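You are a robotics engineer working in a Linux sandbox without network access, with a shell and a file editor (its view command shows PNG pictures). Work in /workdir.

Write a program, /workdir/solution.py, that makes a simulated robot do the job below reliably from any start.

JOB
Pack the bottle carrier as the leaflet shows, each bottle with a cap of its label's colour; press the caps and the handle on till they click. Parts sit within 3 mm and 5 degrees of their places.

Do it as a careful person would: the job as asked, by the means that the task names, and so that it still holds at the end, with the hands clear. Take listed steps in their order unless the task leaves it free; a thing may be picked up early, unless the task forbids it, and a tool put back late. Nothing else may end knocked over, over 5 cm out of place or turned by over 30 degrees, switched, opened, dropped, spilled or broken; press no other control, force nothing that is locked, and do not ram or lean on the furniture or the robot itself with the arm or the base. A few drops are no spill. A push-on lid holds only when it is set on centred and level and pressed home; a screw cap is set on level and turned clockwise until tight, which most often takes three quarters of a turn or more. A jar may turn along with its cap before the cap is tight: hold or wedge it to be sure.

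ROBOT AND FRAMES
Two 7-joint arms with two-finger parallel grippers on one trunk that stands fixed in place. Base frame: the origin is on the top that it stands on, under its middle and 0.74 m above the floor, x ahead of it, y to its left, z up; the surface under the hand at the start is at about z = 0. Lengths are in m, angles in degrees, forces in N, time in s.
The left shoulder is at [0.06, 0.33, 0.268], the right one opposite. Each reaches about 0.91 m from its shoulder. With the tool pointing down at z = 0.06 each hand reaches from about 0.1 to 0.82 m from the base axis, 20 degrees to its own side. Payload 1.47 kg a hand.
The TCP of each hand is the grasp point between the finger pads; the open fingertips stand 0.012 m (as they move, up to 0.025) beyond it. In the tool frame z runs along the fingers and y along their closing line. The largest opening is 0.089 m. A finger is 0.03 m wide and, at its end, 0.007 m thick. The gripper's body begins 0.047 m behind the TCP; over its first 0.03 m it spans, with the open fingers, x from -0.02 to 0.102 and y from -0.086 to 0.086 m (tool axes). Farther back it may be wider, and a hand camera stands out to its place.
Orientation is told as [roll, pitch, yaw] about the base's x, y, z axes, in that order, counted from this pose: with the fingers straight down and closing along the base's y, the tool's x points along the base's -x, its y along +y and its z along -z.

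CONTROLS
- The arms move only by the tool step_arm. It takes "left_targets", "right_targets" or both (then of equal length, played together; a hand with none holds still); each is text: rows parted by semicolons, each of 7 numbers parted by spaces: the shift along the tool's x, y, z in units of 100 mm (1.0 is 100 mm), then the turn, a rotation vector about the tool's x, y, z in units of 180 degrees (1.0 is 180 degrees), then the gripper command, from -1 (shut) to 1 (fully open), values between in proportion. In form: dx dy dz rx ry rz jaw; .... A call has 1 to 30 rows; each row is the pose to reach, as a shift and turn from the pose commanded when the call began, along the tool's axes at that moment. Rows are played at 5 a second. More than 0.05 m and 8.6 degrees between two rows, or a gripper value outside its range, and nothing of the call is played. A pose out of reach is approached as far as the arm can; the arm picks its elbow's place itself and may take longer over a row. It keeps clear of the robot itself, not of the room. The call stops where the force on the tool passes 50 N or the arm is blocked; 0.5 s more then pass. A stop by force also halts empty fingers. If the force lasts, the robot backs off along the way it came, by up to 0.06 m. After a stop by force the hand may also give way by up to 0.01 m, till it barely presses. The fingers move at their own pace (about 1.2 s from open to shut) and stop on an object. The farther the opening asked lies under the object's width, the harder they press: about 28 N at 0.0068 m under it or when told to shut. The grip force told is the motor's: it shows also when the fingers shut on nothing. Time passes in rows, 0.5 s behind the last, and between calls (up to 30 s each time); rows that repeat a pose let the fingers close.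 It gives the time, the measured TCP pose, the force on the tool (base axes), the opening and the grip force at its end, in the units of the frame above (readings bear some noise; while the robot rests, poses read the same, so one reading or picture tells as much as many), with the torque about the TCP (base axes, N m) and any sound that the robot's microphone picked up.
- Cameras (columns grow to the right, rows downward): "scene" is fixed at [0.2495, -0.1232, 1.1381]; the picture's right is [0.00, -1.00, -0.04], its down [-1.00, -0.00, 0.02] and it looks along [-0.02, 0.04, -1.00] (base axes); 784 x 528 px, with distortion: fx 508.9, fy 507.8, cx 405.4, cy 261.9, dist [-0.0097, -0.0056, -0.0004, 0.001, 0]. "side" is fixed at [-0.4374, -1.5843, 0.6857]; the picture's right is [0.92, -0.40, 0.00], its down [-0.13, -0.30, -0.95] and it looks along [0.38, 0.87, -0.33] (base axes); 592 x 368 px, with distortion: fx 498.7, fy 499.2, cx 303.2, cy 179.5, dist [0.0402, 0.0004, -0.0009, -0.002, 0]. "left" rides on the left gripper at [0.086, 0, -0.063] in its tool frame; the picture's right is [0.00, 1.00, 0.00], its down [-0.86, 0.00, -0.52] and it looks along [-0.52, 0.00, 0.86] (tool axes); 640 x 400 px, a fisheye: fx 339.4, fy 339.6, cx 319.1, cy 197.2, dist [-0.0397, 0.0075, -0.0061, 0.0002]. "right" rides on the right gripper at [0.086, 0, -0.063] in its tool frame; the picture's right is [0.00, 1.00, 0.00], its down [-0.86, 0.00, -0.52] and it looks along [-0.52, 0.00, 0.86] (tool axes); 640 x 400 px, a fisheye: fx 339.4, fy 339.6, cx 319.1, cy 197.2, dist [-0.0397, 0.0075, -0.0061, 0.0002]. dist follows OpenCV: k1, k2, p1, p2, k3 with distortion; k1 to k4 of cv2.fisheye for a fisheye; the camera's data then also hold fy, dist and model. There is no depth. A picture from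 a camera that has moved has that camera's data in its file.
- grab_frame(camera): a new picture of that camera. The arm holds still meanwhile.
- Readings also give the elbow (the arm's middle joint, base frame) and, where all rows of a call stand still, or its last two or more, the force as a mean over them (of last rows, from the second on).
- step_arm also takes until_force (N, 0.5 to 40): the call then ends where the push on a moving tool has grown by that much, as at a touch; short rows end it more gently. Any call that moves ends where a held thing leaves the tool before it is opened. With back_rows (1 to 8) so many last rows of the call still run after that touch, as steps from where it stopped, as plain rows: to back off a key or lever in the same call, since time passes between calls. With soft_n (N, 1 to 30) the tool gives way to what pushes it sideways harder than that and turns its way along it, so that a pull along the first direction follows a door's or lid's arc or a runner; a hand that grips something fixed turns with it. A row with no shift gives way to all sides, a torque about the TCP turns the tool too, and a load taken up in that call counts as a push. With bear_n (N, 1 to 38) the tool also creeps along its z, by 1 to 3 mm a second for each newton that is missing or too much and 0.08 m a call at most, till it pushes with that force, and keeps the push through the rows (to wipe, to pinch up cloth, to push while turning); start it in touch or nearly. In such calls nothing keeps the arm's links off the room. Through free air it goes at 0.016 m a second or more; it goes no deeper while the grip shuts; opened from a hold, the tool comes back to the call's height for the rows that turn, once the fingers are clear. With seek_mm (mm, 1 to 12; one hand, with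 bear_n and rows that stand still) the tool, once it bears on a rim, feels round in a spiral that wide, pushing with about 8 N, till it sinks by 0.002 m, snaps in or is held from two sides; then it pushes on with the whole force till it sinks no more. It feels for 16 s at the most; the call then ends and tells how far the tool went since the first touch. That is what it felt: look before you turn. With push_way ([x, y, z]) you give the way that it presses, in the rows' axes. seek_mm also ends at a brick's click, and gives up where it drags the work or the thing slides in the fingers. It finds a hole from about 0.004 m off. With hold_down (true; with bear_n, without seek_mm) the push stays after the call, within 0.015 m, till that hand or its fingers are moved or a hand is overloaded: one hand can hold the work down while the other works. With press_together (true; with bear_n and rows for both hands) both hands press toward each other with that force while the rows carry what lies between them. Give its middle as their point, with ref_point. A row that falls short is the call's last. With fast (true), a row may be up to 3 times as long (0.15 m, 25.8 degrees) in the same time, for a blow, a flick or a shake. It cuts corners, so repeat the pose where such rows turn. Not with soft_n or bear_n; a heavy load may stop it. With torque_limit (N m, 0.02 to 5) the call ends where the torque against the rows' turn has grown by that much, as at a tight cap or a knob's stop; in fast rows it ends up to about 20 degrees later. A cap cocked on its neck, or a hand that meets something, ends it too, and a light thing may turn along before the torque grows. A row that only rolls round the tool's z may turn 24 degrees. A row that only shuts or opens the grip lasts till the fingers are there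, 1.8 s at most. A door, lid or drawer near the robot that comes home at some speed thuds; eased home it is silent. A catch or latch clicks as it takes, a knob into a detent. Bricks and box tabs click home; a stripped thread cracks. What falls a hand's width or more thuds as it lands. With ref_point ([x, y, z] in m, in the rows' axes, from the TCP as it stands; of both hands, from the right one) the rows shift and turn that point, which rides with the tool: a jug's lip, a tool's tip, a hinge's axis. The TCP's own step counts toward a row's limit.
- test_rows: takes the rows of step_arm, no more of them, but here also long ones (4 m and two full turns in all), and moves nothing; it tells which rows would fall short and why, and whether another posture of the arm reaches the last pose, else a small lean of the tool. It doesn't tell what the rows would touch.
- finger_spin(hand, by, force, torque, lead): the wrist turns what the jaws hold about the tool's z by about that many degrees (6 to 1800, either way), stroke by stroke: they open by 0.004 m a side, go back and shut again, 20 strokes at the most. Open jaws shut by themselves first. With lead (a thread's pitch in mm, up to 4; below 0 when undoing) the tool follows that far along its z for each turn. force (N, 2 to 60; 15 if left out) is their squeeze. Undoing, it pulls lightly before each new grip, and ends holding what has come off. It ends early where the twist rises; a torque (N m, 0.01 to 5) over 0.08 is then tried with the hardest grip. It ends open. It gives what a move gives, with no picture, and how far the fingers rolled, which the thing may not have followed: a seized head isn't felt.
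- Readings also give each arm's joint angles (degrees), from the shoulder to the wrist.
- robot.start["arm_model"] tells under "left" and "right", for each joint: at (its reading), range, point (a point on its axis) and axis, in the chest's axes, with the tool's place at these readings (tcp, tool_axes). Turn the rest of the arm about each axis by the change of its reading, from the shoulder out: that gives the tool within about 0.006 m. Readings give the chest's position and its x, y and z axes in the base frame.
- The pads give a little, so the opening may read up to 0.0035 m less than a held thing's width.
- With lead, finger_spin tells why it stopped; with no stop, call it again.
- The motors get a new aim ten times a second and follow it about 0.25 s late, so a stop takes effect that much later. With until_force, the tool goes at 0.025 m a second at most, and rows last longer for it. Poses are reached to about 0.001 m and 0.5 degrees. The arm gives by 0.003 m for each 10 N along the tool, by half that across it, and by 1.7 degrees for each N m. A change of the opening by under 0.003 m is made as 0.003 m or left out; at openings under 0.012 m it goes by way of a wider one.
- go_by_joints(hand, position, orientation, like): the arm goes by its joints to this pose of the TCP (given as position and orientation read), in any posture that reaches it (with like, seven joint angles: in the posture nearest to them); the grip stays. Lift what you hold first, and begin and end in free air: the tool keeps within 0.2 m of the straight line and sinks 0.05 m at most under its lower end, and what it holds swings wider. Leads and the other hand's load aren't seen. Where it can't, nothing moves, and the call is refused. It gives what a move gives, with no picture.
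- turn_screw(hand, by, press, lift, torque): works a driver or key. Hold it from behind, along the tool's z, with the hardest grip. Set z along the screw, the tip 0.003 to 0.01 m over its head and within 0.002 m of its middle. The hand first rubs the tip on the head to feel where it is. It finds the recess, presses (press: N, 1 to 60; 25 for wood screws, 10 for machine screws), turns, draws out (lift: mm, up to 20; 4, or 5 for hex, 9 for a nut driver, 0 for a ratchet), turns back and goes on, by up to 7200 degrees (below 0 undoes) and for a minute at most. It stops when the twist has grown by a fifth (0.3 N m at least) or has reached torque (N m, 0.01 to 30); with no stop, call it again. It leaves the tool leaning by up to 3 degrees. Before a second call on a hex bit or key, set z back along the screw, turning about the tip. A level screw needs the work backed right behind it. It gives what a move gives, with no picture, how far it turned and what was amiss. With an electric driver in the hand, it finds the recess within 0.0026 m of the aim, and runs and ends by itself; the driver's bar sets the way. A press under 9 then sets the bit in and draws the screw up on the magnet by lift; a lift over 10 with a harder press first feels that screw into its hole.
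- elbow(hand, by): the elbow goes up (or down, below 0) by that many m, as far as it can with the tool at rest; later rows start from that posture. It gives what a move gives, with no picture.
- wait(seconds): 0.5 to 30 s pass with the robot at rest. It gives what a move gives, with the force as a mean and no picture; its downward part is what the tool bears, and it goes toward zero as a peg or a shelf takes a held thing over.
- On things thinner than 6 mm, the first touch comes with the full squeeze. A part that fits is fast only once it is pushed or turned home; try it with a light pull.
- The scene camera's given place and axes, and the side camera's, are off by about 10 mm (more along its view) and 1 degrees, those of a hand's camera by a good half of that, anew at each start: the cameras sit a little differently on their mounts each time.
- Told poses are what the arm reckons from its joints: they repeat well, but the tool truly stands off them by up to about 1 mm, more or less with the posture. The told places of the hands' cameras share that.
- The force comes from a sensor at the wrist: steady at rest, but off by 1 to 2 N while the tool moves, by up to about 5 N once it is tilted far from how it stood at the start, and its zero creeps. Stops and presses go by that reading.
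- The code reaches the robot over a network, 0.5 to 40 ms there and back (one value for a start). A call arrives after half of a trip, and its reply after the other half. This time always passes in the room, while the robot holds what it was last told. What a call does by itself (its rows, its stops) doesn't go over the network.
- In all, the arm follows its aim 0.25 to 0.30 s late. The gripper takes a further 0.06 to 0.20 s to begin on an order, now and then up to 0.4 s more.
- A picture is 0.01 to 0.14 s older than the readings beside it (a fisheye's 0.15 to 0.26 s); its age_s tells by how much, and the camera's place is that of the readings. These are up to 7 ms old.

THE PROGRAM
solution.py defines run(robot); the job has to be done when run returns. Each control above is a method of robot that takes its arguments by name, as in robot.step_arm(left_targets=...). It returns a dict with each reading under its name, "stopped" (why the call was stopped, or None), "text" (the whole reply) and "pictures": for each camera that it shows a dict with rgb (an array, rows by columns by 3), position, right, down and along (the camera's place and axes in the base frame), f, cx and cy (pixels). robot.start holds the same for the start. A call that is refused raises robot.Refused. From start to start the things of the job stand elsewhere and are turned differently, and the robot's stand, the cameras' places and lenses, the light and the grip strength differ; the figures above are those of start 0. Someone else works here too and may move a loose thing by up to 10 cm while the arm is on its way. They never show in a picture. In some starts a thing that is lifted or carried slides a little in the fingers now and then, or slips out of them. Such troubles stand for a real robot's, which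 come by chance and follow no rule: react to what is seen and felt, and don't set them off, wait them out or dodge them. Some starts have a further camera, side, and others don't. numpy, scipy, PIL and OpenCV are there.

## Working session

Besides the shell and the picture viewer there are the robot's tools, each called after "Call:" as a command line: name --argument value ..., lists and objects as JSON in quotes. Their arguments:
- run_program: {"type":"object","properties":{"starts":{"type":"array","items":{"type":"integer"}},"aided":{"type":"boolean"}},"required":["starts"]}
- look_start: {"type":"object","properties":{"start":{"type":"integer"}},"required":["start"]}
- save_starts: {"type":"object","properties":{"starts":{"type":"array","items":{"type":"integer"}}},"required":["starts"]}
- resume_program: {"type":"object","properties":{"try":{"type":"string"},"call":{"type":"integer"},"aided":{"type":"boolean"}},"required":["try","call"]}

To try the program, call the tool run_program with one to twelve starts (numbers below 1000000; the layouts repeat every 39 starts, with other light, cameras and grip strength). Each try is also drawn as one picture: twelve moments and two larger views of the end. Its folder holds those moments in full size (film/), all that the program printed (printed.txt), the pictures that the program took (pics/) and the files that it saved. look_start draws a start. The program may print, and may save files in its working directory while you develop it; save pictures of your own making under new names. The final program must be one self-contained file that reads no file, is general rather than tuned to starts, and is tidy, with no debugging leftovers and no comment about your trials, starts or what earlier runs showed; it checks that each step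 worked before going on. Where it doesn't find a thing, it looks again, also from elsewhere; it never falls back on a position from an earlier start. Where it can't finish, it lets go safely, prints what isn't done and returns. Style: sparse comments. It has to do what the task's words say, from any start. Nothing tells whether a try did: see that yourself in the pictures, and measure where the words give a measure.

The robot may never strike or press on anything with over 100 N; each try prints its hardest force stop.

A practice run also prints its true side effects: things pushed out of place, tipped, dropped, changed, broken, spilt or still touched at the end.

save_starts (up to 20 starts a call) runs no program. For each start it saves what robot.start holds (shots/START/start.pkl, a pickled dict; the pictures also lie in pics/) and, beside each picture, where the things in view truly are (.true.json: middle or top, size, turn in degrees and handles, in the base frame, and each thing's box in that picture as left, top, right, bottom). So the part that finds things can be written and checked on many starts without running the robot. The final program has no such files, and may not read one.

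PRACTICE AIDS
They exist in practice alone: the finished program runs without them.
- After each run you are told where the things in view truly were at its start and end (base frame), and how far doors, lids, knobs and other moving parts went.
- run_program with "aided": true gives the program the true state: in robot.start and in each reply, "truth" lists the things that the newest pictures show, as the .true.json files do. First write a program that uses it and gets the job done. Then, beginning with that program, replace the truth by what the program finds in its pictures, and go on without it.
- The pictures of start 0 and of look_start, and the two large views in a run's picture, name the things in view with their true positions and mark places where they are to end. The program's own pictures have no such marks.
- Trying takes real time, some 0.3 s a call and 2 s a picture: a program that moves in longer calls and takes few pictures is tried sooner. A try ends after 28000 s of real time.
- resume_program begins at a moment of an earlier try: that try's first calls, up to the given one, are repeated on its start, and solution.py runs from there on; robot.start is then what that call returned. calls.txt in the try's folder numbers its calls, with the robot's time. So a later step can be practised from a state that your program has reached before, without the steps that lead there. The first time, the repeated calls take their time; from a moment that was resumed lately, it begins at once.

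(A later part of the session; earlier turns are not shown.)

```bash
cd /workdir; grep -E "push|!!|=====|check_load|measure (green|red|None|bottle)" runs/048_start127/log.txt | grep -A46 "===== green cap" | head -64 | cut -c1-150; grep -B9 -A12 "did not go in" runs/048_start64/log.txt | grep -v "grip 0" | cut -c1-150
```

```text
[443 t716 p58] go_over ===== green cap right gcap(415,2) direct [ 0.49 43.09  0.03  2.03 -0.  ]
[447 t725 p59] measure green cap [-0.83 -0.3  -1.03  0.    0.    0.  ]
[455 t733 p60] check_load 0.67 [-0.43 -0.03 28.98 -0.    0.2   0.  ] 0.0235
[455 t733 p60] measure bottle [-0.29  0.62 -0.02 -0.   -0.   -0.  ]
[459 t738 p61] check_load 0.52 [-0.43 -0.04 29.07  0.    0.2   0.  ] 0.0235
[459 t738 p61] measure bottle [-0.89  0.77  0.08 -0.   -0.   -0.  ]
[463 t744 p61]    push 0.0 at [ 0.58 -0.03  0.97] rot [-0.07  0.17 -0.29] F [-0.28 -0.14  0.6 ] M [ 0.02 -0.06 -0.01]
[487 t795 p62] go_over ===== green cap left gcap(841,210) direct [  0.78  -8.92   0.04 -36.1   20.  ]
[491 t806 p63] measure green cap [ 0.19 -0.45 -0.5   0.   -0.    0.  ]
[500 t817 p64] check_load 0.36 [-10.02   0.1   43.92  -0.01 -19.95  -0.  ] 0.0252
[500 t817 p64] measure bottle [ 0.56 -0.06 -0.03  0.    0.    0.  ]
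[504 t822 p65] check_load 0.38 [ -9.98   0.1   43.86  -0.01 -19.95  -0.  ] 0.0252
[507 t825 p65]    push 0.0 at [ 0.44 -0.69 22.77] rot [-0.2  -0.07 -0.01] F [-0.34 -0.38  0.6 ] M [ 0.02 -0.01  0.01]
[510 t828 p65]    push 1.0 at [ 1.37  0.73 22.87] rot [-0.2  -0.07 -0.01] F [-0.6  -0.23  0.4 ] M [-0.01 -0.06 -0.  ]
[513 t832 p65]    push 0.0 at [-0.12 -0.25 22.77] rot [-0.2  -0.07 -0.01] F [-0.51 -0.28  1.1 ] M [ 0.01 -0.02  0.  ]
[516 t835 p65]    push -1.0 at [ 0.05 -1.16 22.87] rot [-0.2  -0.07 -0.01] F [-0.17  0.1   0.2 ] M [-0.03  0.01 -0.01]
[519 t838 p65]    push -0.0 at [ 1.5  -0.84 22.97] rot [-0.2  -0.07 -0.01] F [-0.25 -0.43  0.9 ] M [0.04 0.01 0.02]
[520 t839 p65] !! green cap: the green cap did not go in
[526 t843 p66] check_load 0.36 [-10.01   0.09  43.98  -0.01 -19.95  -0.  ] 0.0252
[526 t843 p66] measure bottle [ 0.95  0.23 -0.06 -0.    0.    0.  ]
[530 t847 p67] check_load 0.32 [ -9.92   0.17  43.72  -0.03 -19.95  -0.01] 0.0252
[533 t851 p67]    push 0.0 at [ 0.14  0.17 23.08] rot [-0.22 -0.07  0.06] F [-0.06 -0.31  0.6 ] M [0.   0.02 0.01]
[536 t854 p67]    push 1.0 at [ 0.65  1.26 22.98] rot [-0.22 -0.07  0.06] F [ 0.62 -0.13  1.4 ] M [0.02 0.16 0.  ]
[539 t857 p67]    push 0.0 at [-0.56  0.57 22.88] rot [-0.22 -0.07  0.06] F [-0.32 -0.16  0.7 ] M [0. 0. 0.]
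[542 t860 p67]    push -1.0 at [-0.05 -0.76 23.18] rot [-0.22 -0.07  0.06] F [ 0.11 -0.41  0.6 ] M [0.02 0.03 0.01]
[545 t863 p67]    push -0.0 at [ 1.35 -0.53 23.08] rot [-0.22 -0.07  0.06] F [-0.22  0.01  0.1 ] M [-0.01 -0.03 -0.  ]
[548 t866 p67]    push 2.0 at [ 1.4   1.75 22.98] rot [-0.22 -0.07  0.06] F [-0.27 -0.07  0.5 ] M [-0.04 -0.02 -0.02]
[551 t870 p67]    push 1.4 at [ 0.06  1.83 22.68] rot [-0.22 -0.07  0.06] F [-0.17  0.1   0.5 ] M [-0.02 -0.06 -0.  ]
[554 t873 p67]    push 0.0 at [-1.08  0.87 23.08] rot [-0.22 -0.07  0.06] F [-0.55 -0.15  0.8 ] M [ 0.03 -0.06  0.  ]
[557 t876 p67]    push -1.4 at [-1.42 -0.32 22.98] rot [-0.22 -0.07  0.06] F [-0.24 -0.21  0.4 ] M [-0.01  0.    0.01]
[560 t879 p67]    push -2.0 at [-0.37 -1.5  22.98] rot [-0.22 -0.07  0.06] F [-0.32 -0.16  0.4 ] M [-0.01 -0.   -0.  ]
[563 t882 p67]    push -1.4 at [ 0.97 -1.58 22.98] rot [-0.22 -0.07  0.06] F [-0.32 -0.16  0.4 ] M [ 0.   -0.04  0.  ]
[566 t885 p67]    push -0.0 at [ 2.22 -1.03 22.88] rot [-0.22 -0.07  0.06] F [-0.2  -0.35  0.9 ] M [ 0.    0.01 -0.01]
[569 t888 p67]    push 1.4 at [ 2.77  0.73 22.88] rot [-0.22 -0.07  0.06] F [ 0.77  0.13 -0.2 ] M [-0.03  0.04 -0.01]
[570 t889 p67] !! green cap: the green cap did not go in
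[576 t894 p68] check_load 0.39 [ -9.98   0.19  43.93  -0.05 -19.95  -0.01] 0.0252
[576 t894 p68] measure bottle [ 0.75  0.28 -0.05 -0.    0.   -0.  ]
[580 t898 p69] check_load 0.41 [ -9.93   0.23  43.81  -0.07 -19.95  -0.01] 0.0252
[583 t902 p69]    push 0.0 at [ 0.31  0.08 22.72] rot [-0.06  0.13  0.42] F [-0.24 -0.21  0.9 ] M [ 0.02 -0.03  0.  ]
[586 t905 p69]    push 1.0 at [ 0.11  1.07 22.71] rot [-0.06  0.23  0.42] F [-0.53  0.08  1.  ] M [-0.02 -0.01 -0.01]
[589 t908 p69]    push 0.0 at [-0.72  0.63 22.61] rot [-0.06  0.23  0.42] F [-0.25 -0.43  0.9 ] M [0.03 0.01 0.02]
[592 t911 p69]    push -1.0 at [-0.54 -0.86 22.61] rot [-0.06  0.23  0.42] F [-0.22  0.01  0.4 ] M [ 0.02 -0.03  0.  ]
[595 t914 p69]    push -0.0 at [ 0.96 -0.46 22.71] rot [-0.06  0.23  0.42] F [-0.52  0.3   0.7 ] M [-0.07 -0.   -0.03]
[598 t918 p69]    push 2.0 at [ 1.12  1.27 22.64] rot [ 0.03 -0.07  0.36] F [0.19 0.12 0.7 ] M [-0.04  0.07 -0.01]
[601 t921 p69]    push 1.4 at [-0.29  2.43 22.14] rot [ 0.03 -0.07  0.36] F [-0.53  0.08  0.1 ] M [ 0.   -0.07  0.01]
[604 t924 p69]    push 0.0 at [-1.4   1.11 22.54] rot [ 0.03 -0.07  0.36] F [0.32 0.16 0.8 ] M [-0.02  0.02 -0.  ]
[607 t927 p69]    push -1.4 at [-1.79 -0.16 22.54] rot [ 0.03 -0.07  0.36] F [ 0.16 -0.32  0.9 ] M [ 0.02  0.07 -0.01]
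[610 t930 p69]    push -2.0 at [-1.28 -1.27 22.44] rot [ 0.03 -0.07  0.36] F [-0.66  0.26  1.1 ] M [-0.05 -0.05 -0.03]
[613 t934 p69]    push -1.4 at [ 1.   -1.32 22.74] rot [ 0.03 -0.07  0.36] F [-0.24 -0.21  0.8 ] M [ 0.    0.   -0.01]
[616 t937 p69]    push -0.0 at [ 1.91 -0.8  22.45] rot [ 0.13 -0.17  0.39] F [0.2  0.35 0.5 ] M [-0.06 -0.   -0.03]
[619 t940 p69]    push 1.4 at [ 2.23  0.4  22.54] rot [ 0.03 -0.07  0.36] F [ 0.02 -0.36  1.3 ] M [0.02 0.06 0.01]
[620 t941 p69] !! green cap: the green cap did not go in
[627 t947 p70] check_load 0.41 [ -9.96   0.06  43.88  -0.06 -19.95  -0.01] 0.0252
[642 t978 p71] go_over ===== green cap right gcap(392,-40) direct [ 0.44 41.06  0.03  3.85 -0.  ]
[646 t987 p72] measure green cap [-1.25 -0.41 -1.25  0.    0.   -0.  ]
[655 t997 p73] check_load 0.98 [-0.18 -0.04 29.5   0.01 -0.4   0.  ] 0.0235
[655 t997 p73] measure bottle [ 0.8  -0.37 -0.17  0.    0.    0.  ]
[659 t1002 p74] check_load 0.94 [-0.1   0.04 29.4  -0.01 -0.4  -0.  ] 0.0235
[659 t1002 p74] measure bottle [ 0.55 -0.41 -0.34  0.   -0.   -0.  ]
[663 t1007 p74]    push 0.0 at [0.54 0.28 0.69] rot [ 0.26 -0.17  0.  ] F [-0.01  0.41  1.  ] M [-0.07 -0.01  0.01]
[676 t1031 p75] go_over ===== red cap right rcap(699,4) direct [ 0.72 27.6   0.03  2.44 10.  ]
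[681 t1042 p76] !! red cap: the red cap is not where it was
[690 t1056 p78] go_over ===== red cap right rcap(792,-169) direct [ 0.74 12.36  0.03  2.82 20.  ]
[694 t1066 p79] measure red cap [-0.62 -0.11  0.03 -0.    0.    0.  ]
[626 t964 p77] check_load 0.71 [-28.05  -0.06  26.57  -0.07   0.21  -0.05] 0.024
[630 t968 p78] check_load 0.67 [-27.26   0.04  25.56  -0.08   0.24  -0.12] 0.024
[630 t968 p78] measure carrier [-0.13  0.21 -0.05  0.01  0.02  0.49]
[630 t968 p78] go_to_seat [  0.4  -49.96   0.22  49.6   -0.21]
[633 t971 p78]    push 0.0 at [ 0.25 -0.07  8.36] rot [-0.18 -0.52  0.04] F [ 1.1  0.1 -0.5] M [ 0.04 -0.06 -0.  ]
[636 t975 p78]    push 1.0 at [1.18 0.32 9.45] rot [-0.08 -0.12 -0.26] F [-0.7  0.8  0.4] M [ 0.04 -0.06  0.07]
[639 t978 p78]    push 0.0 at [0.32 0.03 6.9 ] rot [-0.18 -0.22 -0.16] F [ 0.9 -0.5 -0.2] M [-0.01 -0.07  0.13]
[642 t981 p78]    push -1.0 at [-0.78 -0.47 10.3 ] rot [-0.18 -0.22 -0.36] F [0.8 0.3 0.6] M [ 0.05 -0.05  0.03]
[645 t984 p78]    push -0.0 at [-0.29 -1.98 10.9 ] rot [-0.18 -0.22 -0.36] F [-0.2  0.3  0.6] M [-0.01 -0.02  0.01]
[646 t985 p78] !! handle: the handle did not go in
[646 t985 p78] pack handle
[652 t990 p79] check_load 0.7 [-28.26  -0.06  26.68  -0.17  -0.3   -0.03] 0.024
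[656 t993 p80] check_load 0.69 [-27.08   0.04  25.61  -0.16   0.65  -0.04] 0.024
[656 t993 p80] measure carrier [-0.01  0.25 -0.06  0.01  0.02  0.7 ]
[656 t993 p80] go_to_seat [  0.4  -49.94   0.22  49.39   0.3 ]
[660 t998 p80]    push 0.0 at [ 1.35  0.17 -0.76] rot [-0.16 -0.43 -0.24] F [-0.1  0.3  1.3] M [-0.   -0.09  0.01]
[668 t1011 p80]    heard snap
[669 t1012 p80]    height -0.1
[673 t1020 p80] !! The carrier is packed.
```

```bash
cd /workdir && wc -l src/*.py && cat src/g_arm.py
```

```text
   232 src/a_geom.py
   125 src/b_vision.py
   175 src/c_shapes.py
   145 src/d_fit.py
   181 src/e_find.py
   186 src/f_reach.py
   231 src/g_arm.py
   153 src/h_world.py
   164 src/i_survey.py
   241 src/j_hands.py
   336 src/k_job.py
   117 src/z_dev.py
  2286 total


# ---------------------------------------------------------------- moving an arm

DETOURS = ((0.7, 0.25), (0.7, 0.3), (0.5, 0.25), (0.6, 0.33), (0.4, 0.25), (0.45, 0.4), (0.3, 0.25), (0.3, 0.42),
           (0.3, 0.54), (0.2, 0.6))  # greatest radius and least height of a swing round the shoulder


def straight(A, B, step=0.04):
    far, turned = apart(A, B)
    n = int(max(1, np.ceil(far / step), np.ceil(turned / 7.5)))
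    return [blend(A, B, (i + 1) / n) for i in range(n)]


class Trouble(Exception):
    """A step did not go as planned."""


class Blocked(Trouble):
    """An arm ran against something."""


class Arm:
    def __init__(self, robot, hand):
        self.robot, self.hand, self.reply = robot, hand, robot.start
        self.aim, self.opening = self.pose, self.gap
        self.mount = Guess(np.eye(4), (0.004, 0.004, 0.009, 0.5, 0.5, 0.5))
        self.load = self.sighting = self.way = self.other = None
        self.parked = False
        self.snaps = self.failures = 0
        self.sense = np.sign(np.array(robot.start["arm_model"][hand]["axis"])[:, 2])

    @property
    def pose(self):
        return read_pose(self.reply, self.hand)

    @property
    def gap(self):
        return self.reply[self.hand + "_finger_gap"]

    @property
    def joints(self):
        return np.array(self.reply[self.hand + "_joint angles"])

    @property
    def wrench(self):
        return np.r_[self.reply[self.hand + "_wrist_force"], self.reply[self.hand + "_wrist_torque"]]

    @property
    def bearing(self):
        """Where the tool is aimed, with the wrist's turn counted on the side that its joint is on."""
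        b = bearing(self.hand, self.aim)
        b[3] += 360 * np.round((self.sense[6] * self.joints[6] - b[3]) / 360)
        return b

    def call(self, control, **arguments):
        try:
            return getattr(self.robot, control)(**arguments)
        except self.robot.Refused as refusal:
            raise Trouble(f"{control} was refused: {refusal}")

    def rows(self, path):
        jaw = np.clip(self.opening / 0.0444 - 1, -1, 1)
        moves = [to_vec(inv(self.aim) @ T) for T in path]
        for last, v in zip(moves, moves[1:]):
            if np.linalg.norm(v[3:] - last[3:]) > np.pi:  # past half a turn, keep turning the same way
                v[3:] -= 2 * np.pi * unit(v[3:])
        text = "; ".join(" ".join(f"{x:.5f}" for x in (*v[:3] * 10, *v[3:] / np.pi, jaw)) for v in moves)
        return {self.hand + "_targets": text}

    def play(self, path, **options):
        """Runs along the poses; tells whether a touch ended it."""
        self.parked = False
        for first in range(0, len(path), 30):
            part = path[first:first + 30]
            self.reply = self.call("step_arm", **self.rows(part), **options)
            self.snaps += any(sound in str(self.reply.get("heard")) for sound in ("snap", "click"))
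            stopped = self.reply["stopped"]
            if stopped and "row's line" in stopped:
                ends = [self.aim] + part
                line = [blend(A, B, s) for A, B in zip(ends, ends[1:]) for s in np.linspace(0, 1, 81)]
                self.aim = min(line, key=lambda T, p=self.pose[:3, 3]: np.linalg.norm(T[:3, 3] - p))
                return True
            if stopped:
                self.aim = self.pose
                raise (Blocked if "blocked" in stopped else Trouble)(f"the {self.hand} arm {stopped}")
            self.aim = part[-1]
        return False

    def line(self, T, step=0.04, **options):
        return self.play(straight(self.aim, T, step), **options)

    def arrive(self):
        """In free air the hand has to be where it is aimed."""
        wanted = self.aim
        for _ in range(2):
            far, turned = apart(self.pose, wanted)
            if far < 0.003 and turned < 1.5:
                return
            self.aim = self.pose
            self.line(wanted)
        if apart(self.pose, wanted)[0] > 0.003 or apart(self.pose, wanted)[1] > 1.5:
            self.aim = self.pose
            raise Trouble(f"the {self.hand} hand fell short")

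    def move(self, T):
        self.line(T)
        self.arrive()

    def feel(self, T, force, step=0.04):
        """Turns to T where it is, then goes there gently; tells whether it touched on the way."""
        turned = pose(self.aim[:3, 3], T[:3, :3])
        if apart(self.aim, turned)[1] > 0.3:
            self.line(turned)
        self.aim = turned
        return self.line(T, step, until_force=force)

    def land(self, T, force, step, expected):
        """Feels down toward T. The force on a moving tool is noisy, so a touch above the expected height is felt again."""
        for _ in range(8):
            before = self.pose[2, 3]
            if not self.feel(T, force, step):
                return False
            if self.pose[2, 3] < expected or self.pose[2, 3] > before - 0.0008:
                break
        return True

    def lower(self, T):
        if self.feel(T, 6):
            raise Trouble(f"the {self.hand} hand met something on its way down")
        self.arrive()

    def grip(self, opening):
        self.opening = opening
        self.play([self.aim])

    def look(self):
        self.reply = self.call("wait", seconds=0.5)  # a picture is older than its readings
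        picture = self.call("grab_frame", camera=self.hand)["pictures"][self.hand]
        self.shot = Shot(picture, self.mount, self.hand, self.pose, self.gap)
        return self.shot

    def preview(self, T):
        """The camera as it would stand with the tool at T."""
        shot = copy.copy(self.shot)
        shot.base, shot.gap, shot.error = T, self.gap, Guess(np.eye(4), (0,) * 6)
        return shot

    def holds(self, width):
        return max(width - 0.004, 0.002) < self.gap < width + 0.004

    def off_other(self, path):
        """How far the arm stays from the other one."""
        return spacing(np.concatenate([bones(self.hand, T) for T in path]), bones(self.other.hand, self.other.aim))

    def can_play(self, path):
        if self.off_other(path[-2:]) < APART:
            return False
        keep = np.unique(np.linspace(len(path) - 1, 0, min(len(path), 30)).round().astype(int))
        return "fall short" not in self.call("test_rows", **self.rows([path[i] for i in keep]))["text"]

    def route(self, T, room):
        """Poses that lead round the shoulder to T, clear of everything; None if there is no such way."""
        a, b = self.bearing, bearing(self.hand, T)
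        plans = [[a, b]] if min(a[0], b[0]) > 0.26 or np.abs(a - b)[[1, 3]].max() < 15 else []
        pairs = sorted(itertools.product(DETOURS, repeat=2), key=lambda pair: pair[0] != pair[1])
        for pair, lean in itertools.product(pairs, (1, 0)):
            via = [(min(max(p[0], 0.28), far), p[1], max(min(a[2], b[2]), high), p[3], lean * p[4])
                   for p, (far, high) in zip((a, b), pair)]
            plans.append([a, *np.array(via), b])
        ends = room.free([self.aim, T], self.gap, self.load)
        margin, gap = min(0.015, ends - 0.2 * abs(ends)), min(APART, 0.95 * self.off_other([self.aim]))
        ample = min(0.04, room.off_wall(self.aim), room.off_wall(T)) - 0.01
        least, best = min(ample, 0), None
        for knots in plans:
            path = straight(self.aim, at_bearing(self.hand, *a))
            for p, q in zip(knots, knots[1:]):
                d = np.abs(q - p)
                length = np.linalg.norm([d[0], np.radians(d[1]) * max(p[0], q[0]), d[2]])
                n = int(np.ceil(max(length / 0.04, np.hypot((q - p)[[1, 3]].sum(), d[4]) / 7.5, d[3] / 12)))
                path += [at_bearing(self.hand, *(p + (q - p) * (i + 1) / n)) for i in range(n)]
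            path += straight(path[-1], T)
            spans = [np.linalg.norm(limbs(self.hand, P)[0]) for P in path]
            if max(spans) > max(0.643, spans[0]) or self.off_other(path) < gap:
                continue
            if (off_wall := min(map(room.off_wall, path))) >= least and room.free(path, self.gap, self.load) >= margin:
                if off_wall >= ample:
                    return path
                least, best = off_wall + 0.005, path
        return best

    def travel(self, path, room):
        """Follows a route. The elbow drifts sideways in a swing, so it is raised again, more often near the wall."""
        swing = 15 if min(map(room.off_wall, path)) < 0.12 else 50
        start, passed = self.bearing[1], [self.aim] + path
        for _, leg in itertools.groupby(path, lambda T: abs(bearing(self.hand, T)[1] - start) // swing):
            try:
                self.play(list(leg))
            except Blocked:
                here = min(range(len(passed)), key=lambda i: np.dot(apart(passed[i], self.aim), (1, 0.005)))
                back = passed[max(here - 5, 0):max(here, 1)][::-1]
                self.play(straight(self.aim, back[0]) + back[1:])
                raise
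            if np.linalg.norm(self.reply[self.hand + "_elbow"] - bones(self.hand, self.aim)[1]) > 0.04 + 0.001 * swing:
                self.reply = self.call("elbow", hand=self.hand, by=0.3)
        self.arrive()

    def untwist(self, room):
        """Passing a straight shoulder or wrist can leave the arm in a mirrored posture with little range; undoes that."""
        if np.abs(self.joints[[2, 4]]).max() < 95:
            return

        def cost(azimuth):
            T = at_bearing(self.hand, 0.36, azimuth, 0.42)
            return abs(azimuth - self.bearing[1]) / 200 + ramp(room.off_wall(T), 0.15, -0.05) + ramp(self.off_other([T]), 0.3, 0.1)

        azimuth = min(range(-90, 91, 15), key=cost)
        T = at_bearing(self.hand, 0.36, azimuth, 0.42)
        self.line(shift(z=max(0.38 - self.aim[2, 3], 0)) @ self.aim)
        self.reply = self.call("go_by_joints", hand=self.hand, position=T[:3, 3].tolist(), orientation=angles_of(T),
                               like=[float(self.sense[0] * azimuth), -25, 0, 110, 0, 80, 0])
        self.aim = T
        self.arrive()

    def back_out(self):
        """Leaves the work by the way it came."""
        if self.way:
            (top, low), self.way = self.way, None
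            rise = top[2, 3] - self.aim[2, 3]
            if rise > 0.002:
                self.move(shift(*(top - low)[:3, 3] * rise / (top - low)[2, 3]) @ self.aim)
```

```bash
cd /workdir && cat src/f_reach.py
```

```text
# ---------------------------------------------------------------- room for the arms

FLIP = turn(EX, 180)
SHOULDER = {"left": np.array([0.06, 0.33, 0.268]), "right": np.array([0.06, -0.33, 0.268])}
OVER = 0.2  # what is carried passes this high
APART = 0.17  # between the middles of the two arms
PITCHES = (0, -10, 10, -20, 20, -30, 30, 40, 50)
OPEN = 0.015  # how much wider than a part the fingers stand
Grip = collections.namedtuple("Grip", "along low width")  # low: how far down a part the fingertips go
GRIP = {"long": Grip([0.039], 0.038, 0.005), "short": Grip([0.025], 0.04, 0.005), "bottle": Grip([0], 0.1045, 0.019),
        "cap": Grip([0, *both(0.007)], 0.008, 0.024), "handle": Grip([0.028, 0.06, -0.06, *both(0.087)], 0.003, 0.024)}
# The tool's pose in the frame of the part: G when it is held, and approach before the fingers close and turn it into line.
Hold = collections.namedtuple("Hold", "cost G width approach")


def fixtures(hand):
    """The robot's mast and the feet of its arms, as that hand meets them."""
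    found = [Thing("mast", parts=[Rod(0.053, (0, 0.08), None), Box((-0.12, 0.072), both(0.031), (0.08, 0.1), None)]),
             Thing("pole", T=shift(z=0.1) @ turn(EY, -22), parts=[Rod(0.02, (0, 0.6), None)])]
    for side, p in SHOULDER.items():
        foot = [Rod(0.065, (0, 0.015), None), Rod(0.05, (0, 0.17), None), Box((-0.1, 0), both(0.03), (0, 0.05), None),
                Rod(0.055 if side == hand else 0.11, (0.17, 0.33), None)]
        found.append(Thing("foot", T=shift(*p[:2]), parts=foot))
    return found


@functools.lru_cache
def hand_shape(gap):
    """The room that a hand takes, with its way back along the tool."""
    end, half = tip(gap) + 0.0024, gap / 2
    spans = [(both(0.015), (s * half, s * (half + wide)), end - back)
             for s in (-1, 1) for wide, back in ((0.007, 0), (0.0135, 0.012))]
    spans += [(both(0.012), both(half + 0.025), end - 0.036), (both(0.008), both(max(half + 0.05, 0.059)), end - 0.046),
              (both(0.025), both(0.05), -0.044), (both(0.038), both(0.05), -0.075),
              ((-0.057, 0), both(0.017), -0.078), ((0.069, 0.108), both(0.018), -0.046),
              ((0, 0.1), both(0.018), -0.07), (both(0.045), both(0.05), -0.14)]
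    return [Box(x, y, (z, -0.3), None) for x, y, z in spans]


def holds_for(kind, tipped):
    """The ways to hold a part as it rests; a fallen one so that the hand can tip it back."""
    if not tipped:
        grip = GRIP[kind]
        for (rank, along), pitch in itertools.product(enumerate(grip.along), PITCHES):
            a = np.radians(pitch)
            up = grip.low + 0.008 * np.cos(a) + (0.008 if kind == "bottle" else 0.015) * abs(np.sin(a))
            G = shift(along, 0, up) @ FLIP @ turn(EY, pitch) @ shift(z=0.008 - tip(grip.width))
            yield Hold(abs(pitch) / 20 + 1.5 * rank, G, grip.width, G)
            if kind == "cap" and abs(pitch) < 35 and not along:
                high = shift(z=0.007) @ G
                for roll in both(20):
                    yield Hold(abs(pitch) / 20 + 2, high, grip.width, shift(z=0.021) @ turn(EX, roll) @ shift(z=-0.021) @ high)
        return
    rest = rests_of(kind)[tipped]
    foot = apply(rest.T, Thing(kind).cloud)[:, 0].min()
    for lean, side in itertools.product((30, 45, 60, 15, 0), (1, -1)):
        a = np.radians(lean)
        ends = shift(foot + rest.low_next + 0.015 * np.cos(a), 0, rest.low + 0.015 * np.sin(a))
        tool = ends @ turn(EZ, 90 - 90 * side) @ FLIP @ turn(EY, -side * lean) @ shift(z=-tip(rest.width))
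        upright = 90 - lean if side > 0 else lean - 90
        G = inv(rest.T) @ tool
        cost = lean / 60 + 3 * (not -35 < upright < 65)
        yield Hold(cost, G, rest.width, G)
        if kind in HALF and tipped == 2:
            other_end = inv(rest.T) @ turn(EZ, 180) @ tool
            yield Hold(cost, turn(EZ, 180) @ other_end, rest.width, other_end)


def copies(kind, T):
    """The poses in which a thing at T looks the same and has the same side up."""
    poses = [T @ turn(EZ, a) for a in range(0, 360, 15 if kind in ("bottle", "cap") else 180)]
    return [F for F in poses if F[2, :3] @ T[2, :3] > 0.99]


def bearing(hand, T):
    """A tool pose as radius, azimuth and height about the shoulder, the wrist's turn and the tool's pitch."""
    d = T[:2, 3] - SHOULDER[hand][:2]
    azimuth, yaw = np.degrees([np.arctan2(d[1], d[0]), np.arctan2(T[0, 1], -T[1, 1])])
    pitch = np.degrees(np.arctan2(T[2, 0], -T[2, 2]))
    return np.array([np.hypot(*d), azimuth, T[2, 3], (yaw - azimuth + 180) % 360 - 180, pitch])


def at_bearing(hand, r, azimuth, z, wrist=0.0, pitch=0.0):
    return shift(*SHOULDER[hand][:2]) @ turn(EZ, azimuth) @ planar(r, 0, wrist, z) @ FLIP @ turn(EY, pitch)


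def limbs(hand, T):
    """About where the wrist and the raised elbow are, from the shoulder."""
    behind = T[:3, 3] - 0.247 * T[:3, 2] - SHOULDER[hand]
    out = unit(behind * (1, 1, 0))
    wrist = behind - 0.076 * unit(out - T[:3, 2] * (out @ T[:3, 2]))
    d = np.linalg.norm(wrist)
    rise = np.arctan2(wrist[2], wrist @ out) + np.arccos(np.clip((d * d - 0.0346) / (0.5954 * d), -1, 1))
    return wrist, 0.298 * (np.cos(rise) * out + np.sin(rise) * EZ)


def bones(hand, T):
    """Points along an arm: five down to the wrist, then five on the hand."""
    wrist, elbow = limbs(hand, T)
    arm = SHOULDER[hand] + [elbow / 2, elbow, (2 * elbow + wrist) / 3, (elbow + 2 * wrist) / 3, wrist]
    return np.r_[arm, apply(T, [(0, 0, -0.24), (0, 0, -0.15), (0, 0, -0.06), (0, 0, 0.03), (0.1, 0, -0.06)])]


def spacing(A, B):
    return np.linalg.norm(A[:, None] - B, axis=-1).min()


def strain(hand, T):
    """How awkward a pose is for an arm: from 0, and infinite out of reach."""
    r, azimuth, _, wrist, _ = bearing(hand, T)
    span = np.linalg.norm(limbs(hand, T)[0])
    if not 0.108 < span < 0.643 or abs(wrist) > 165 or abs(azimuth) > 135 or r < 0.095:
        return np.inf
    return (0.5 * (wrist / 120) ** 2 + 4 * ramp(abs(wrist), 125, 165) + 1.5 * ramp(span, 0.18, 0.108)
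            + 1.5 * ramp(span, 0.59, 0.643) + ramp(abs(azimuth), 90, 135))


def cheapest(options, extra):
    """Yields (cost, option) from the cheapest on; extra gives a further cost that is slow to work out."""
    heap = [(cost, i, False, option) for i, (cost, option) in enumerate(options) if np.isfinite(cost)]
    heapq.heapify(heap)
    while heap:
        cost, i, whole, option = heapq.heappop(heap)
        if whole:
            yield cost, option
        elif np.isfinite(cost := cost + extra(option)):
            heapq.heappush(heap, (cost, i, True, option))


class Room:
    """What one arm has to keep clear of."""

    def __init__(self, hand, things, wall):
        self.hand, self.wall = hand, wall
        self.goods = np.concatenate([np.zeros((1, 3))] + [apply(t.T, t.cloud) for t in things])
        self.cloud = np.concatenate([self.goods] + [apply(t.T, t.cloud) for t in fixtures(hand)])

    def free(self, poses, gap, load=None):
        """The least clearance of the hand and its load over these poses."""
        lo, hi = np.min(poses, 0)[:3, 3], np.max(poses, 0)[:3, 3]
        cloud = self.cloud[((self.cloud > lo - (0.22, 0.22, 0.16)) & (self.cloud < hi + (0.22, 0.22, 0.4))).all(1)]
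        least, hand = 0.03, hand_shape(round(gap, 3))
        for T in poses:
            lowest = min(apply(T, box.mid)[2] - np.abs(T[2, :3]) @ box.half for box in hand)
            least = min(least, clearance(hand, T, cloud), lowest + 0.004)
            if load:
                least = min(least, clearance(load.parts, T @ load.T, cloud))
            if abs(T[2, 0]) > 0.7:
                forearm = bones(self.hand, T)[2:6]
                least = min(least, spacing(forearm, self.goods) - 0.07, forearm[:, 2].min() - 0.06)
        return least

    def off_wall(self, T):
        points = bones(self.hand, T)
        sideways = unit(np.cross(EZ, points[4] - SHOULDER[self.hand])) @ self.wall[:3, 1]
        thickness = 0.055 + abs(sideways) * np.r_[0.05, 0.085, 0.11, 0.11, 0.07, np.zeros(5)]
        return (-apply(inv(self.wall), points)[:, 1] - thickness).min()

    def strain(self, T):
        """Adds the nearness of the wall and of the other arm's shoulder."""
        off_wall = self.off_wall(T)
        off_shoulder = spacing(bones(self.hand, T)[:, :2], SHOULDER[self.hand][:2] * (1, -1))
        if off_wall < -0.035 or off_shoulder < 0.16:
            return np.inf
        return strain(self.hand, T) + 4 * ramp(off_wall, 0.04, -0.035) + 4 * ramp(off_shoulder, 0.26, 0.18)

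    def visits(self, ways, gap, costs=itertools.repeat(0)):
        """Yields (cost, way) for the straight ways (pose above, pose at the work) that the hand can go."""
        def risk(way):
            straight = np.allclose(unit(way[1][:3, 3] - way[0][:3, 3]), way[1][:3, 2], atol=0.02)
            room = self.free([blend(*way, s) for s in ((1,) if straight else (1, 0.85, 0.7, 0.5, 0.25, 0))], gap)
            return np.inf if room < 0.001 else 4 * ramp(room, 0.006, 0.001) + ramp(room, 0.02, 0.006)

        return cheapest([(cost + max(map(self.strain, way)), way) for way, cost in zip(ways, costs)], risk)


def way_down(T, lift):
    return shift(z=lift) @ T, T


def way_to_take(thing, G):
    """Straight down to a divider or a fallen part, else along the tool; from where the part is lifted clear."""
    T, lift = thing.T @ G, OVER - apply(thing.T, thing.cloud)[:, 2].min()
    return way_down(T, lift) if thing.tipped or thing.kind in HALF else (T @ shift(z=lift / T[2, 2]), T)
```

```bash
cd /workdir && cat src/i_survey.py src/h_world.py
```

```text
# ---------------------------------------------------------------- looking round

IDLE = ((0.4, 0.36, 0), (0.3, 0.57, 0), (0.2, 0.6, -25))  # radius, height and pitch of an idle hand


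def seat_camera(shot):
    """Finds how a hand's camera sits from the outline of the fingers."""
    tried = []
    for offset in [side + z * EZ for z in (0, 0.014, -0.012) for side in [0 * EZ, *0.007 * circle(6)]]:
        shot.mount.T = shift(*offset)
        tried.append((fit([(shot, fingers_in(shot), [])], [shot.mount], (20, 10, 5, 2.5))[0][0], shot.mount.T))
        if tried[-1][0] > 0.75:
            break
    shot.mount.T = max(tried, key=lambda t: t[0])[1]


def viewpoints(point, height):
    """Tool poses from whose camera, at that height, the point is in plain view; each with its pitch."""
    for yaw, pitch in itertools.product(range(0, 360, 20), (0, 20, 35)):
        R = (turn(EZ, yaw) @ FLIP @ turn(EY, pitch))[:3, :3]
        ray = R @ (-0.34, 0, 0.94)
        yield pose(point + ray * (height - point[2]) / ray[2] - R @ LENS[:3, 3], R), pitch


def colour_order(shot, leaflet):
    """The colours of the leaflet's view from above, left to right; None unless they are plain to see."""
    spots = np.array(list(itertools.product(np.arange(0.04, 0.165, 0.002), np.arange(0.01, 0.09, 0.002), [0])))
    uv = shot.project(apply(leaflet.T, spots))
    across = {colour: spots[shot.inside(uv) & (sample(shot.looks[colour], uv) > 0.6), 0] for colour in COLOURS}
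    if min(map(len, across.values())) < 45:
        return None
    order = sorted(COLOURS, key=lambda colour: np.median(across[colour]))
    columns = np.diff([np.median(across[colour]) for colour in order])
    return tuple(order) if np.abs(columns - 0.031).max() < 0.007 else None


class Survey:
    """The two arms and what they know of the table."""

    def __init__(self, robot):
        self.robot, self.world = robot, World()
        self.arms = {hand: Arm(robot, hand) for hand in HANDS}
        self.arms["left"].other, self.arms["right"].other = self.arms["right"], self.arms["left"]
        self.order = None
        self.checked = []

    def look(self, arm):
        shot = arm.look()
        self.checked += self.world.see(shot, arm.load)
        for leaflet in self.world.all("leaflet"):
            self.order = self.order or colour_order(shot, leaflet)
        return shot

    def look_from_above(self):
        picture = self.arms["left"].call("grab_frame", camera="scene")["pictures"]["scene"]
        self.overview = Shot(picture, Guess(np.eye(4), (0,) * 6))
        self.world.see(self.overview)

    def park(self, arm, work=()):
        """Takes an arm aside, well away from these poses of the other one."""
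        busy = np.concatenate([bones(arm.other.hand, T) for T in (arm.other.aim, *work)])
        if arm.parked and spacing(bones(arm.hand, arm.aim), busy) > 0.3:
            return
        arm.back_out()
        room, side, spots = self.world.room(arm.hand), np.sign(SHOULDER[arm.hand][1]), []
        arm.untwist(room)
        for (r, z, pitch), azimuth in itertools.product(IDLE, range(-90, 120, 20)):
            T = at_bearing(arm.hand, r, side * azimuth, z, 0, arm.bearing[4] if arm.load else pitch)
            space, off_wall = spacing(bones(arm.hand, T), busy), room.off_wall(T)
            if space > APART + 0.02 and off_wall > 0.025:
                spots.append((abs(azimuth - 70) / 200 + 4 * z + 3 * (ramp(space, 0.35, 0.1) + ramp(off_wall, 0.08, -0.04)), T))
        for _, T in cheapest(spots, lambda T: 0 if room.free([T], arm.gap, arm.load) > 0.02 else np.inf):
            if apart(T, arm.aim)[0] < 0.01:
                break
            if (path := arm.route(T, room)) and arm.can_play(path):
                arm.travel(path, room)
                break
        else:
            return
        arm.parked = True

    def plan(self, arm, room, T, beyond=()):
        """A route to T from which the arm can go on to the poses beyond, with the other one out of the way; or None."""
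        self.park(arm.other, [T, *beyond])
        arm.untwist(room)
        path = arm.route(T, room)
        return path if path and arm.can_play(path + [*beyond]) else None

    def view(self, point, height, hands=HANDS, wrist=None):
        """Takes a hand's camera to where it sees the point; gives the picture, or None."""
        rooms = {hand: self.world.room(hand) for hand in hands}
        options = [(rooms[hand].strain(T) + pitch / 25 + 0.5 * self.arms[hand].parked
                    + (0 if wrist is None else abs(bearing(hand, T)[3] - wrist) / 15), (self.arms[hand], T))
                   for hand in hands for T, pitch in viewpoints(point, height)]
        clear = cheapest(options, lambda o: 0 if rooms[o[0].hand].free([o[1]], o[0].gap, o[0].load) > 0.02 else np.inf)
        for _, (arm, T) in itertools.islice(clear, 4):
            if path := self.plan(arm, rooms[arm.hand], T):
                arm.travel(path, rooms[arm.hand])
                return self.look(arm)
        return None

    def calibrate(self, arm):
        """Refines how the camera sits, from pictures of the carrier and the fingers taken from several sides."""
        shots = []
        for wrist, height, opening in 2 * ((-100, 0.36, 0.0888), (-30, 0.29, 0.0888), (40, 0.36, 0.03), (110, 0.29, 0.06)):
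            carrier, arm.opening = self.need("carrier")[0], opening
            before, self.checked = carrier.T, [t for t in self.checked if t is not carrier]
            shot = self.view(apply(carrier.T, (0, 0, 0.05)), height, [arm.hand], wrist)
            if apart(carrier.T, before)[0] > 0.015:
                shots = []
            if shot and carrier in self.checked:
                shots.append(shot)
            if len(shots) == 4:
                break
        if len(shots) > 1:
            views = [(shot, carrier, self.world.around(shot, but=carrier)) for shot in shots]
            views += [(shot, fingers_in(shot), []) for shot in shots]
            free = [arm.mount, resting(carrier, up=0.0007)]
            fit(views, free, (12, 7, 4))
            fit(views, free + [shot.error for shot in shots], (3, 2.5))
            carrier.place.T = planar(*carrier.T[:2, 3], yaw_of(carrier.T))

    def search(self, kind, colour, count):
        """Looks all over the table till so many things of a kind are known."""
        def short():
            return len(self.world.supply(kind, colour)) < count

        if short():
            for arm in self.arms.values():
                self.park(arm)
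            self.look_from_above()
        for r, azimuth, hand in itertools.product((0.3, 0.62), (-45, 10, 65, -100), HANDS):
            if short():
                self.view(at_bearing(hand, r, azimuth * np.sign(SHOULDER[hand][1]), 0)[:3, 3], 0.42, [hand])

    def need(self, kind, colour=None):
        self.search(kind, colour, 1)
        if not self.world.supply(kind, colour):
            raise Trouble(f"no {Thing(kind, colour)} was found")
        return self.world.supply(kind, colour)

    def prepare(self):
        for arm in self.arms.values():
            seat_camera(arm.look())
            self.look(arm)
        self.look_from_above()
        for arm in self.arms.values():
            self.park(arm)
        self.look_from_above()
        self.need("leaflet")
        for arm in self.arms.values():
            self.calibrate(arm)
            for thing in list(self.world.things):
                nearest = min(HANDS, key=lambda hand: bearing(hand, thing.T)[0])
                if nearest == arm.hand and thing not in self.checked and thing.kind != "leaflet":
                    self.view(thing.T[:3, 3], 0.42)
        leaflet = self.world.one("leaflet")
        for height in (0.4, 0.3, 0.48):
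            if not self.order:
                self.view(apply(leaflet.T, (0.1, 0.05, 0)), height)
        carrier = self.need("carrier")[0]
        carrier.place.T = max(copies("carrier", carrier.T), key=lambda T: T[:3, 0] @ leaflet.T[:3, 0])


# ---------------------------------------------------------------- what is where

class World:
    def __init__(self):
        self.things = []
        self.packed = []
        self.slots = list(RACK)
        self.wall = shift(y=9)
        self.upset = False  # whether anything has fallen
        self.due = {("carrier", None): 1, ("rack", None): 1, ("long", None): 1, ("short", None): 2,
                    **{(kind, colour): 2 for kind in ("bottle", "cap") for colour in COLOURS}, ("handle", None): 1}

    def all(self, kind, colour=None):
        return [t for t in self.things if (t.kind, t.colour) == (kind, colour)]

    def one(self, kind):
        if not self.all(kind):
            raise Trouble(f"the {kind} is not to be seen")
        return self.all(kind)[0]

    def model(self, kind, colour):
        thing = Thing(kind, colour, parts=rack_shape(self.slots) if kind == "rack" else None)
        thing.packed = self.packed if kind == "carrier" else []
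        return thing

    def dividers(self):
        return [Thing(kind, T=rack.T @ shift(0, y, FLOOR)) for rack in self.all("rack") for kind, y in self.slots]

    def supply(self, kind, colour=None):
        return self.all(kind, colour) + [t for t in self.dividers() if t.kind == kind]

    def around(self, shot, load=None, but=None):
        """Everything that may hide a thing in this picture."""
        hand = [fingers_in(shot)] + ([load] if load else []) if shot.hand else []
        return hand + [part for t in self.things if t is not but for part in [t] + t.contents]

    def beside(self, thing):
        """Every single part but that one."""
        things = [part for t in self.things if t.kind != "rack" for part in [t] + t.contents] + self.dividers()
        things += [Thing("rack", T=rack.T, parts=rack_shape()) for rack in self.all("rack")]
        return [t for t in things if not thing or t.kind != thing.kind or apart(t.T, thing.T)[0] > 0.015]

    def room(self, hand, but=None):
        return Room(hand, self.beside(but), self.wall)

    def source_of(self, part):
        """The known thing that a part is, or the rack that it stands in."""
        if part.kind in HALF and abs(part.T[2, 3] - FLOOR) < 0.002:
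            return next(iter(self.all("rack")), None)
        return min(self.all(part.kind, part.colour), key=lambda t: apart(t.T, part.T)[0], default=None)

    def lift(self, part):
        source = self.source_of(part)
        self.due[part.kind, part.colour] -= 1
        if source.kind == "rack":
            self.set_slot(min(self.slots, key=lambda slot: abs(slot[1] - (inv(source.T) @ part.T)[1, 3])), False)
        else:
            self.forget(source)

    def leave(self, part, T=None):
        """Notes that a part is out of the hand again: set down at T, or fallen."""
        self.due[part.kind, part.colour] += 1
        self.upset = True
        if T is not None:
            self.things.append(Thing(part.kind, part.colour, T))

    def follow(self, shot, thing, load=None):
        """Brings a known thing's place up to date; tells whether it is there."""
        others, trial = self.around(shot, load, thing), thing.at(thing.T)
        twins = [t for t in others if t.kind == thing.kind]
        found = [trial] if settle(shot, trial, others) > 0.2 and not overlaps(trial, twins) else []
        sure = (thing.kind == "carrier" or (thing.kind in HALF and thing.tipped < 2)
                or (thing.colour and not self.upset and trial.merit > 0.35))
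        seen, _, match = sight_of(shot, trial, others)
        plain = seen > 0.9 and from_above(shot, trial.middle)
        if (plain and not (found and sure)) or (not found and match < 0.7):  # long edges also fit where a thing is off along them
            trial.merit += 0.05
            near = thing.middle, np.ptp(thing.cloud, axis=0).max() / 2 + 0.05
            found += find(shot, thing, others, near, 1, self.upset, 0.22)
        if found:
            self.put(thing, max(found, key=lambda t: t.merit).T)
        return bool(found)

    @staticmethod
    def put(thing, T):
        if thing.kind == "carrier":
            T = min(copies("carrier", T), key=lambda C: apart(C, thing.T)[1])
        thing.place.T = T

    def see(self, shot, load=None):
        """Follows the things in plain view, forgets those that are gone, and looks for those that are missing."""
        eye, confirmed = shot.camera[:3, 3], []
        if self.upset and shot.hand:
            self.see_slots(shot, load)
        for thing in list(self.things):
            seen, bare, _ = sight_of(shot, thing, self.around(shot, load, thing))
            if thing.kind == "leaflet" or not shot.hand or seen < 0.35 or np.linalg.norm(thing.T[:3, 3] - eye) > 0.6:
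                continue
            if self.follow(shot, thing, load):
                confirmed.append(thing)
            elif bare > 0.65 and seen > 0.6:
                self.forget(thing)
        self.see_leaflet(shot, load)
        near = eye, 0.62 if shot.hand else np.inf
        for (kind, colour), due in self.due.items():
            missing = due - len(self.all(kind, colour)) - sum(slot[0] == kind for slot in self.slots)
            if missing > 0:
                found = find(shot, self.model(kind, colour), self.around(shot, load), near, missing, self.upset)
                confirmed += [self.add(thing) for thing in found]
        return confirmed

    def see_slots(self, shot, load):
        """Tells from their overhanging ends which dividers stand in the rack."""
        for rack, slot in itertools.product(self.all("rack"), RACK):
            ends = [(s * x, slot[1], 0.062) for s in (-1, 1) for x in np.linspace(0.02, HALF[slot[0]] - 0.004, 12)]
            X = apply(rack.seen_from(shot), ends)
            rest = Thing("rack", T=rack.T, parts=rack_shape([other for other in RACK if other != slot]))
            X = X[shot.inside(shot.pixel(X)) & ~in_the_way(shot, self.around(shot, load, rack) + [rest], 9 * X)]
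            if len(X) > 7 and np.linalg.norm(X[0]) < 0.45:
                self.set_slot(slot, sample(shot.looks["wood"], shot.pixel(X)).mean() > 0.3)

    def set_slot(self, slot, filled):
        if filled != (slot in self.slots):
            self.slots = [other for other in self.slots if other != slot] + [slot] * bool(filled)
            self.things = [self.model("rack", None).at(t.T) if t.kind == "rack" else t for t in self.things]

    def see_leaflet(self, shot, load):
        """Keeps the best sighting of the leaflet, which also tells where the wall behind it is."""
        known = next(iter(self.all("leaflet")), None)
        if known and known.merit > 0.38:
            return
        for leaflet in find(shot, Thing("leaflet"), self.around(shot, load, known), (0, np.inf)):
            wall = leaflet.T @ inv(LEAN) @ shift(y=0.22)
            ahead = -apply(inv(wall), list(SHOULDER.values()))[:, 1].max()
            leaflet.merit = leaflet.merit if shot.hand else min(leaflet.merit, 0.37)
            if ahead > 0.05 and (not known or leaflet.merit > known.merit):
                self.things = [t for t in self.things if t is not known] + [leaflet]
                self.wall = wall @ shift(y=max(0, 0.16 - ahead))

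    def add(self, thing):
        if thing.kind == "carrier" and self.packed:
            T, thing = thing.T, self.last_carrier
            self.put(thing, T)
        self.things.append(thing)
        return thing

    def forget(self, thing):
        if thing in self.things:
            self.things.remove(thing)
        if thing.kind == "carrier":
            self.last_carrier = thing
```

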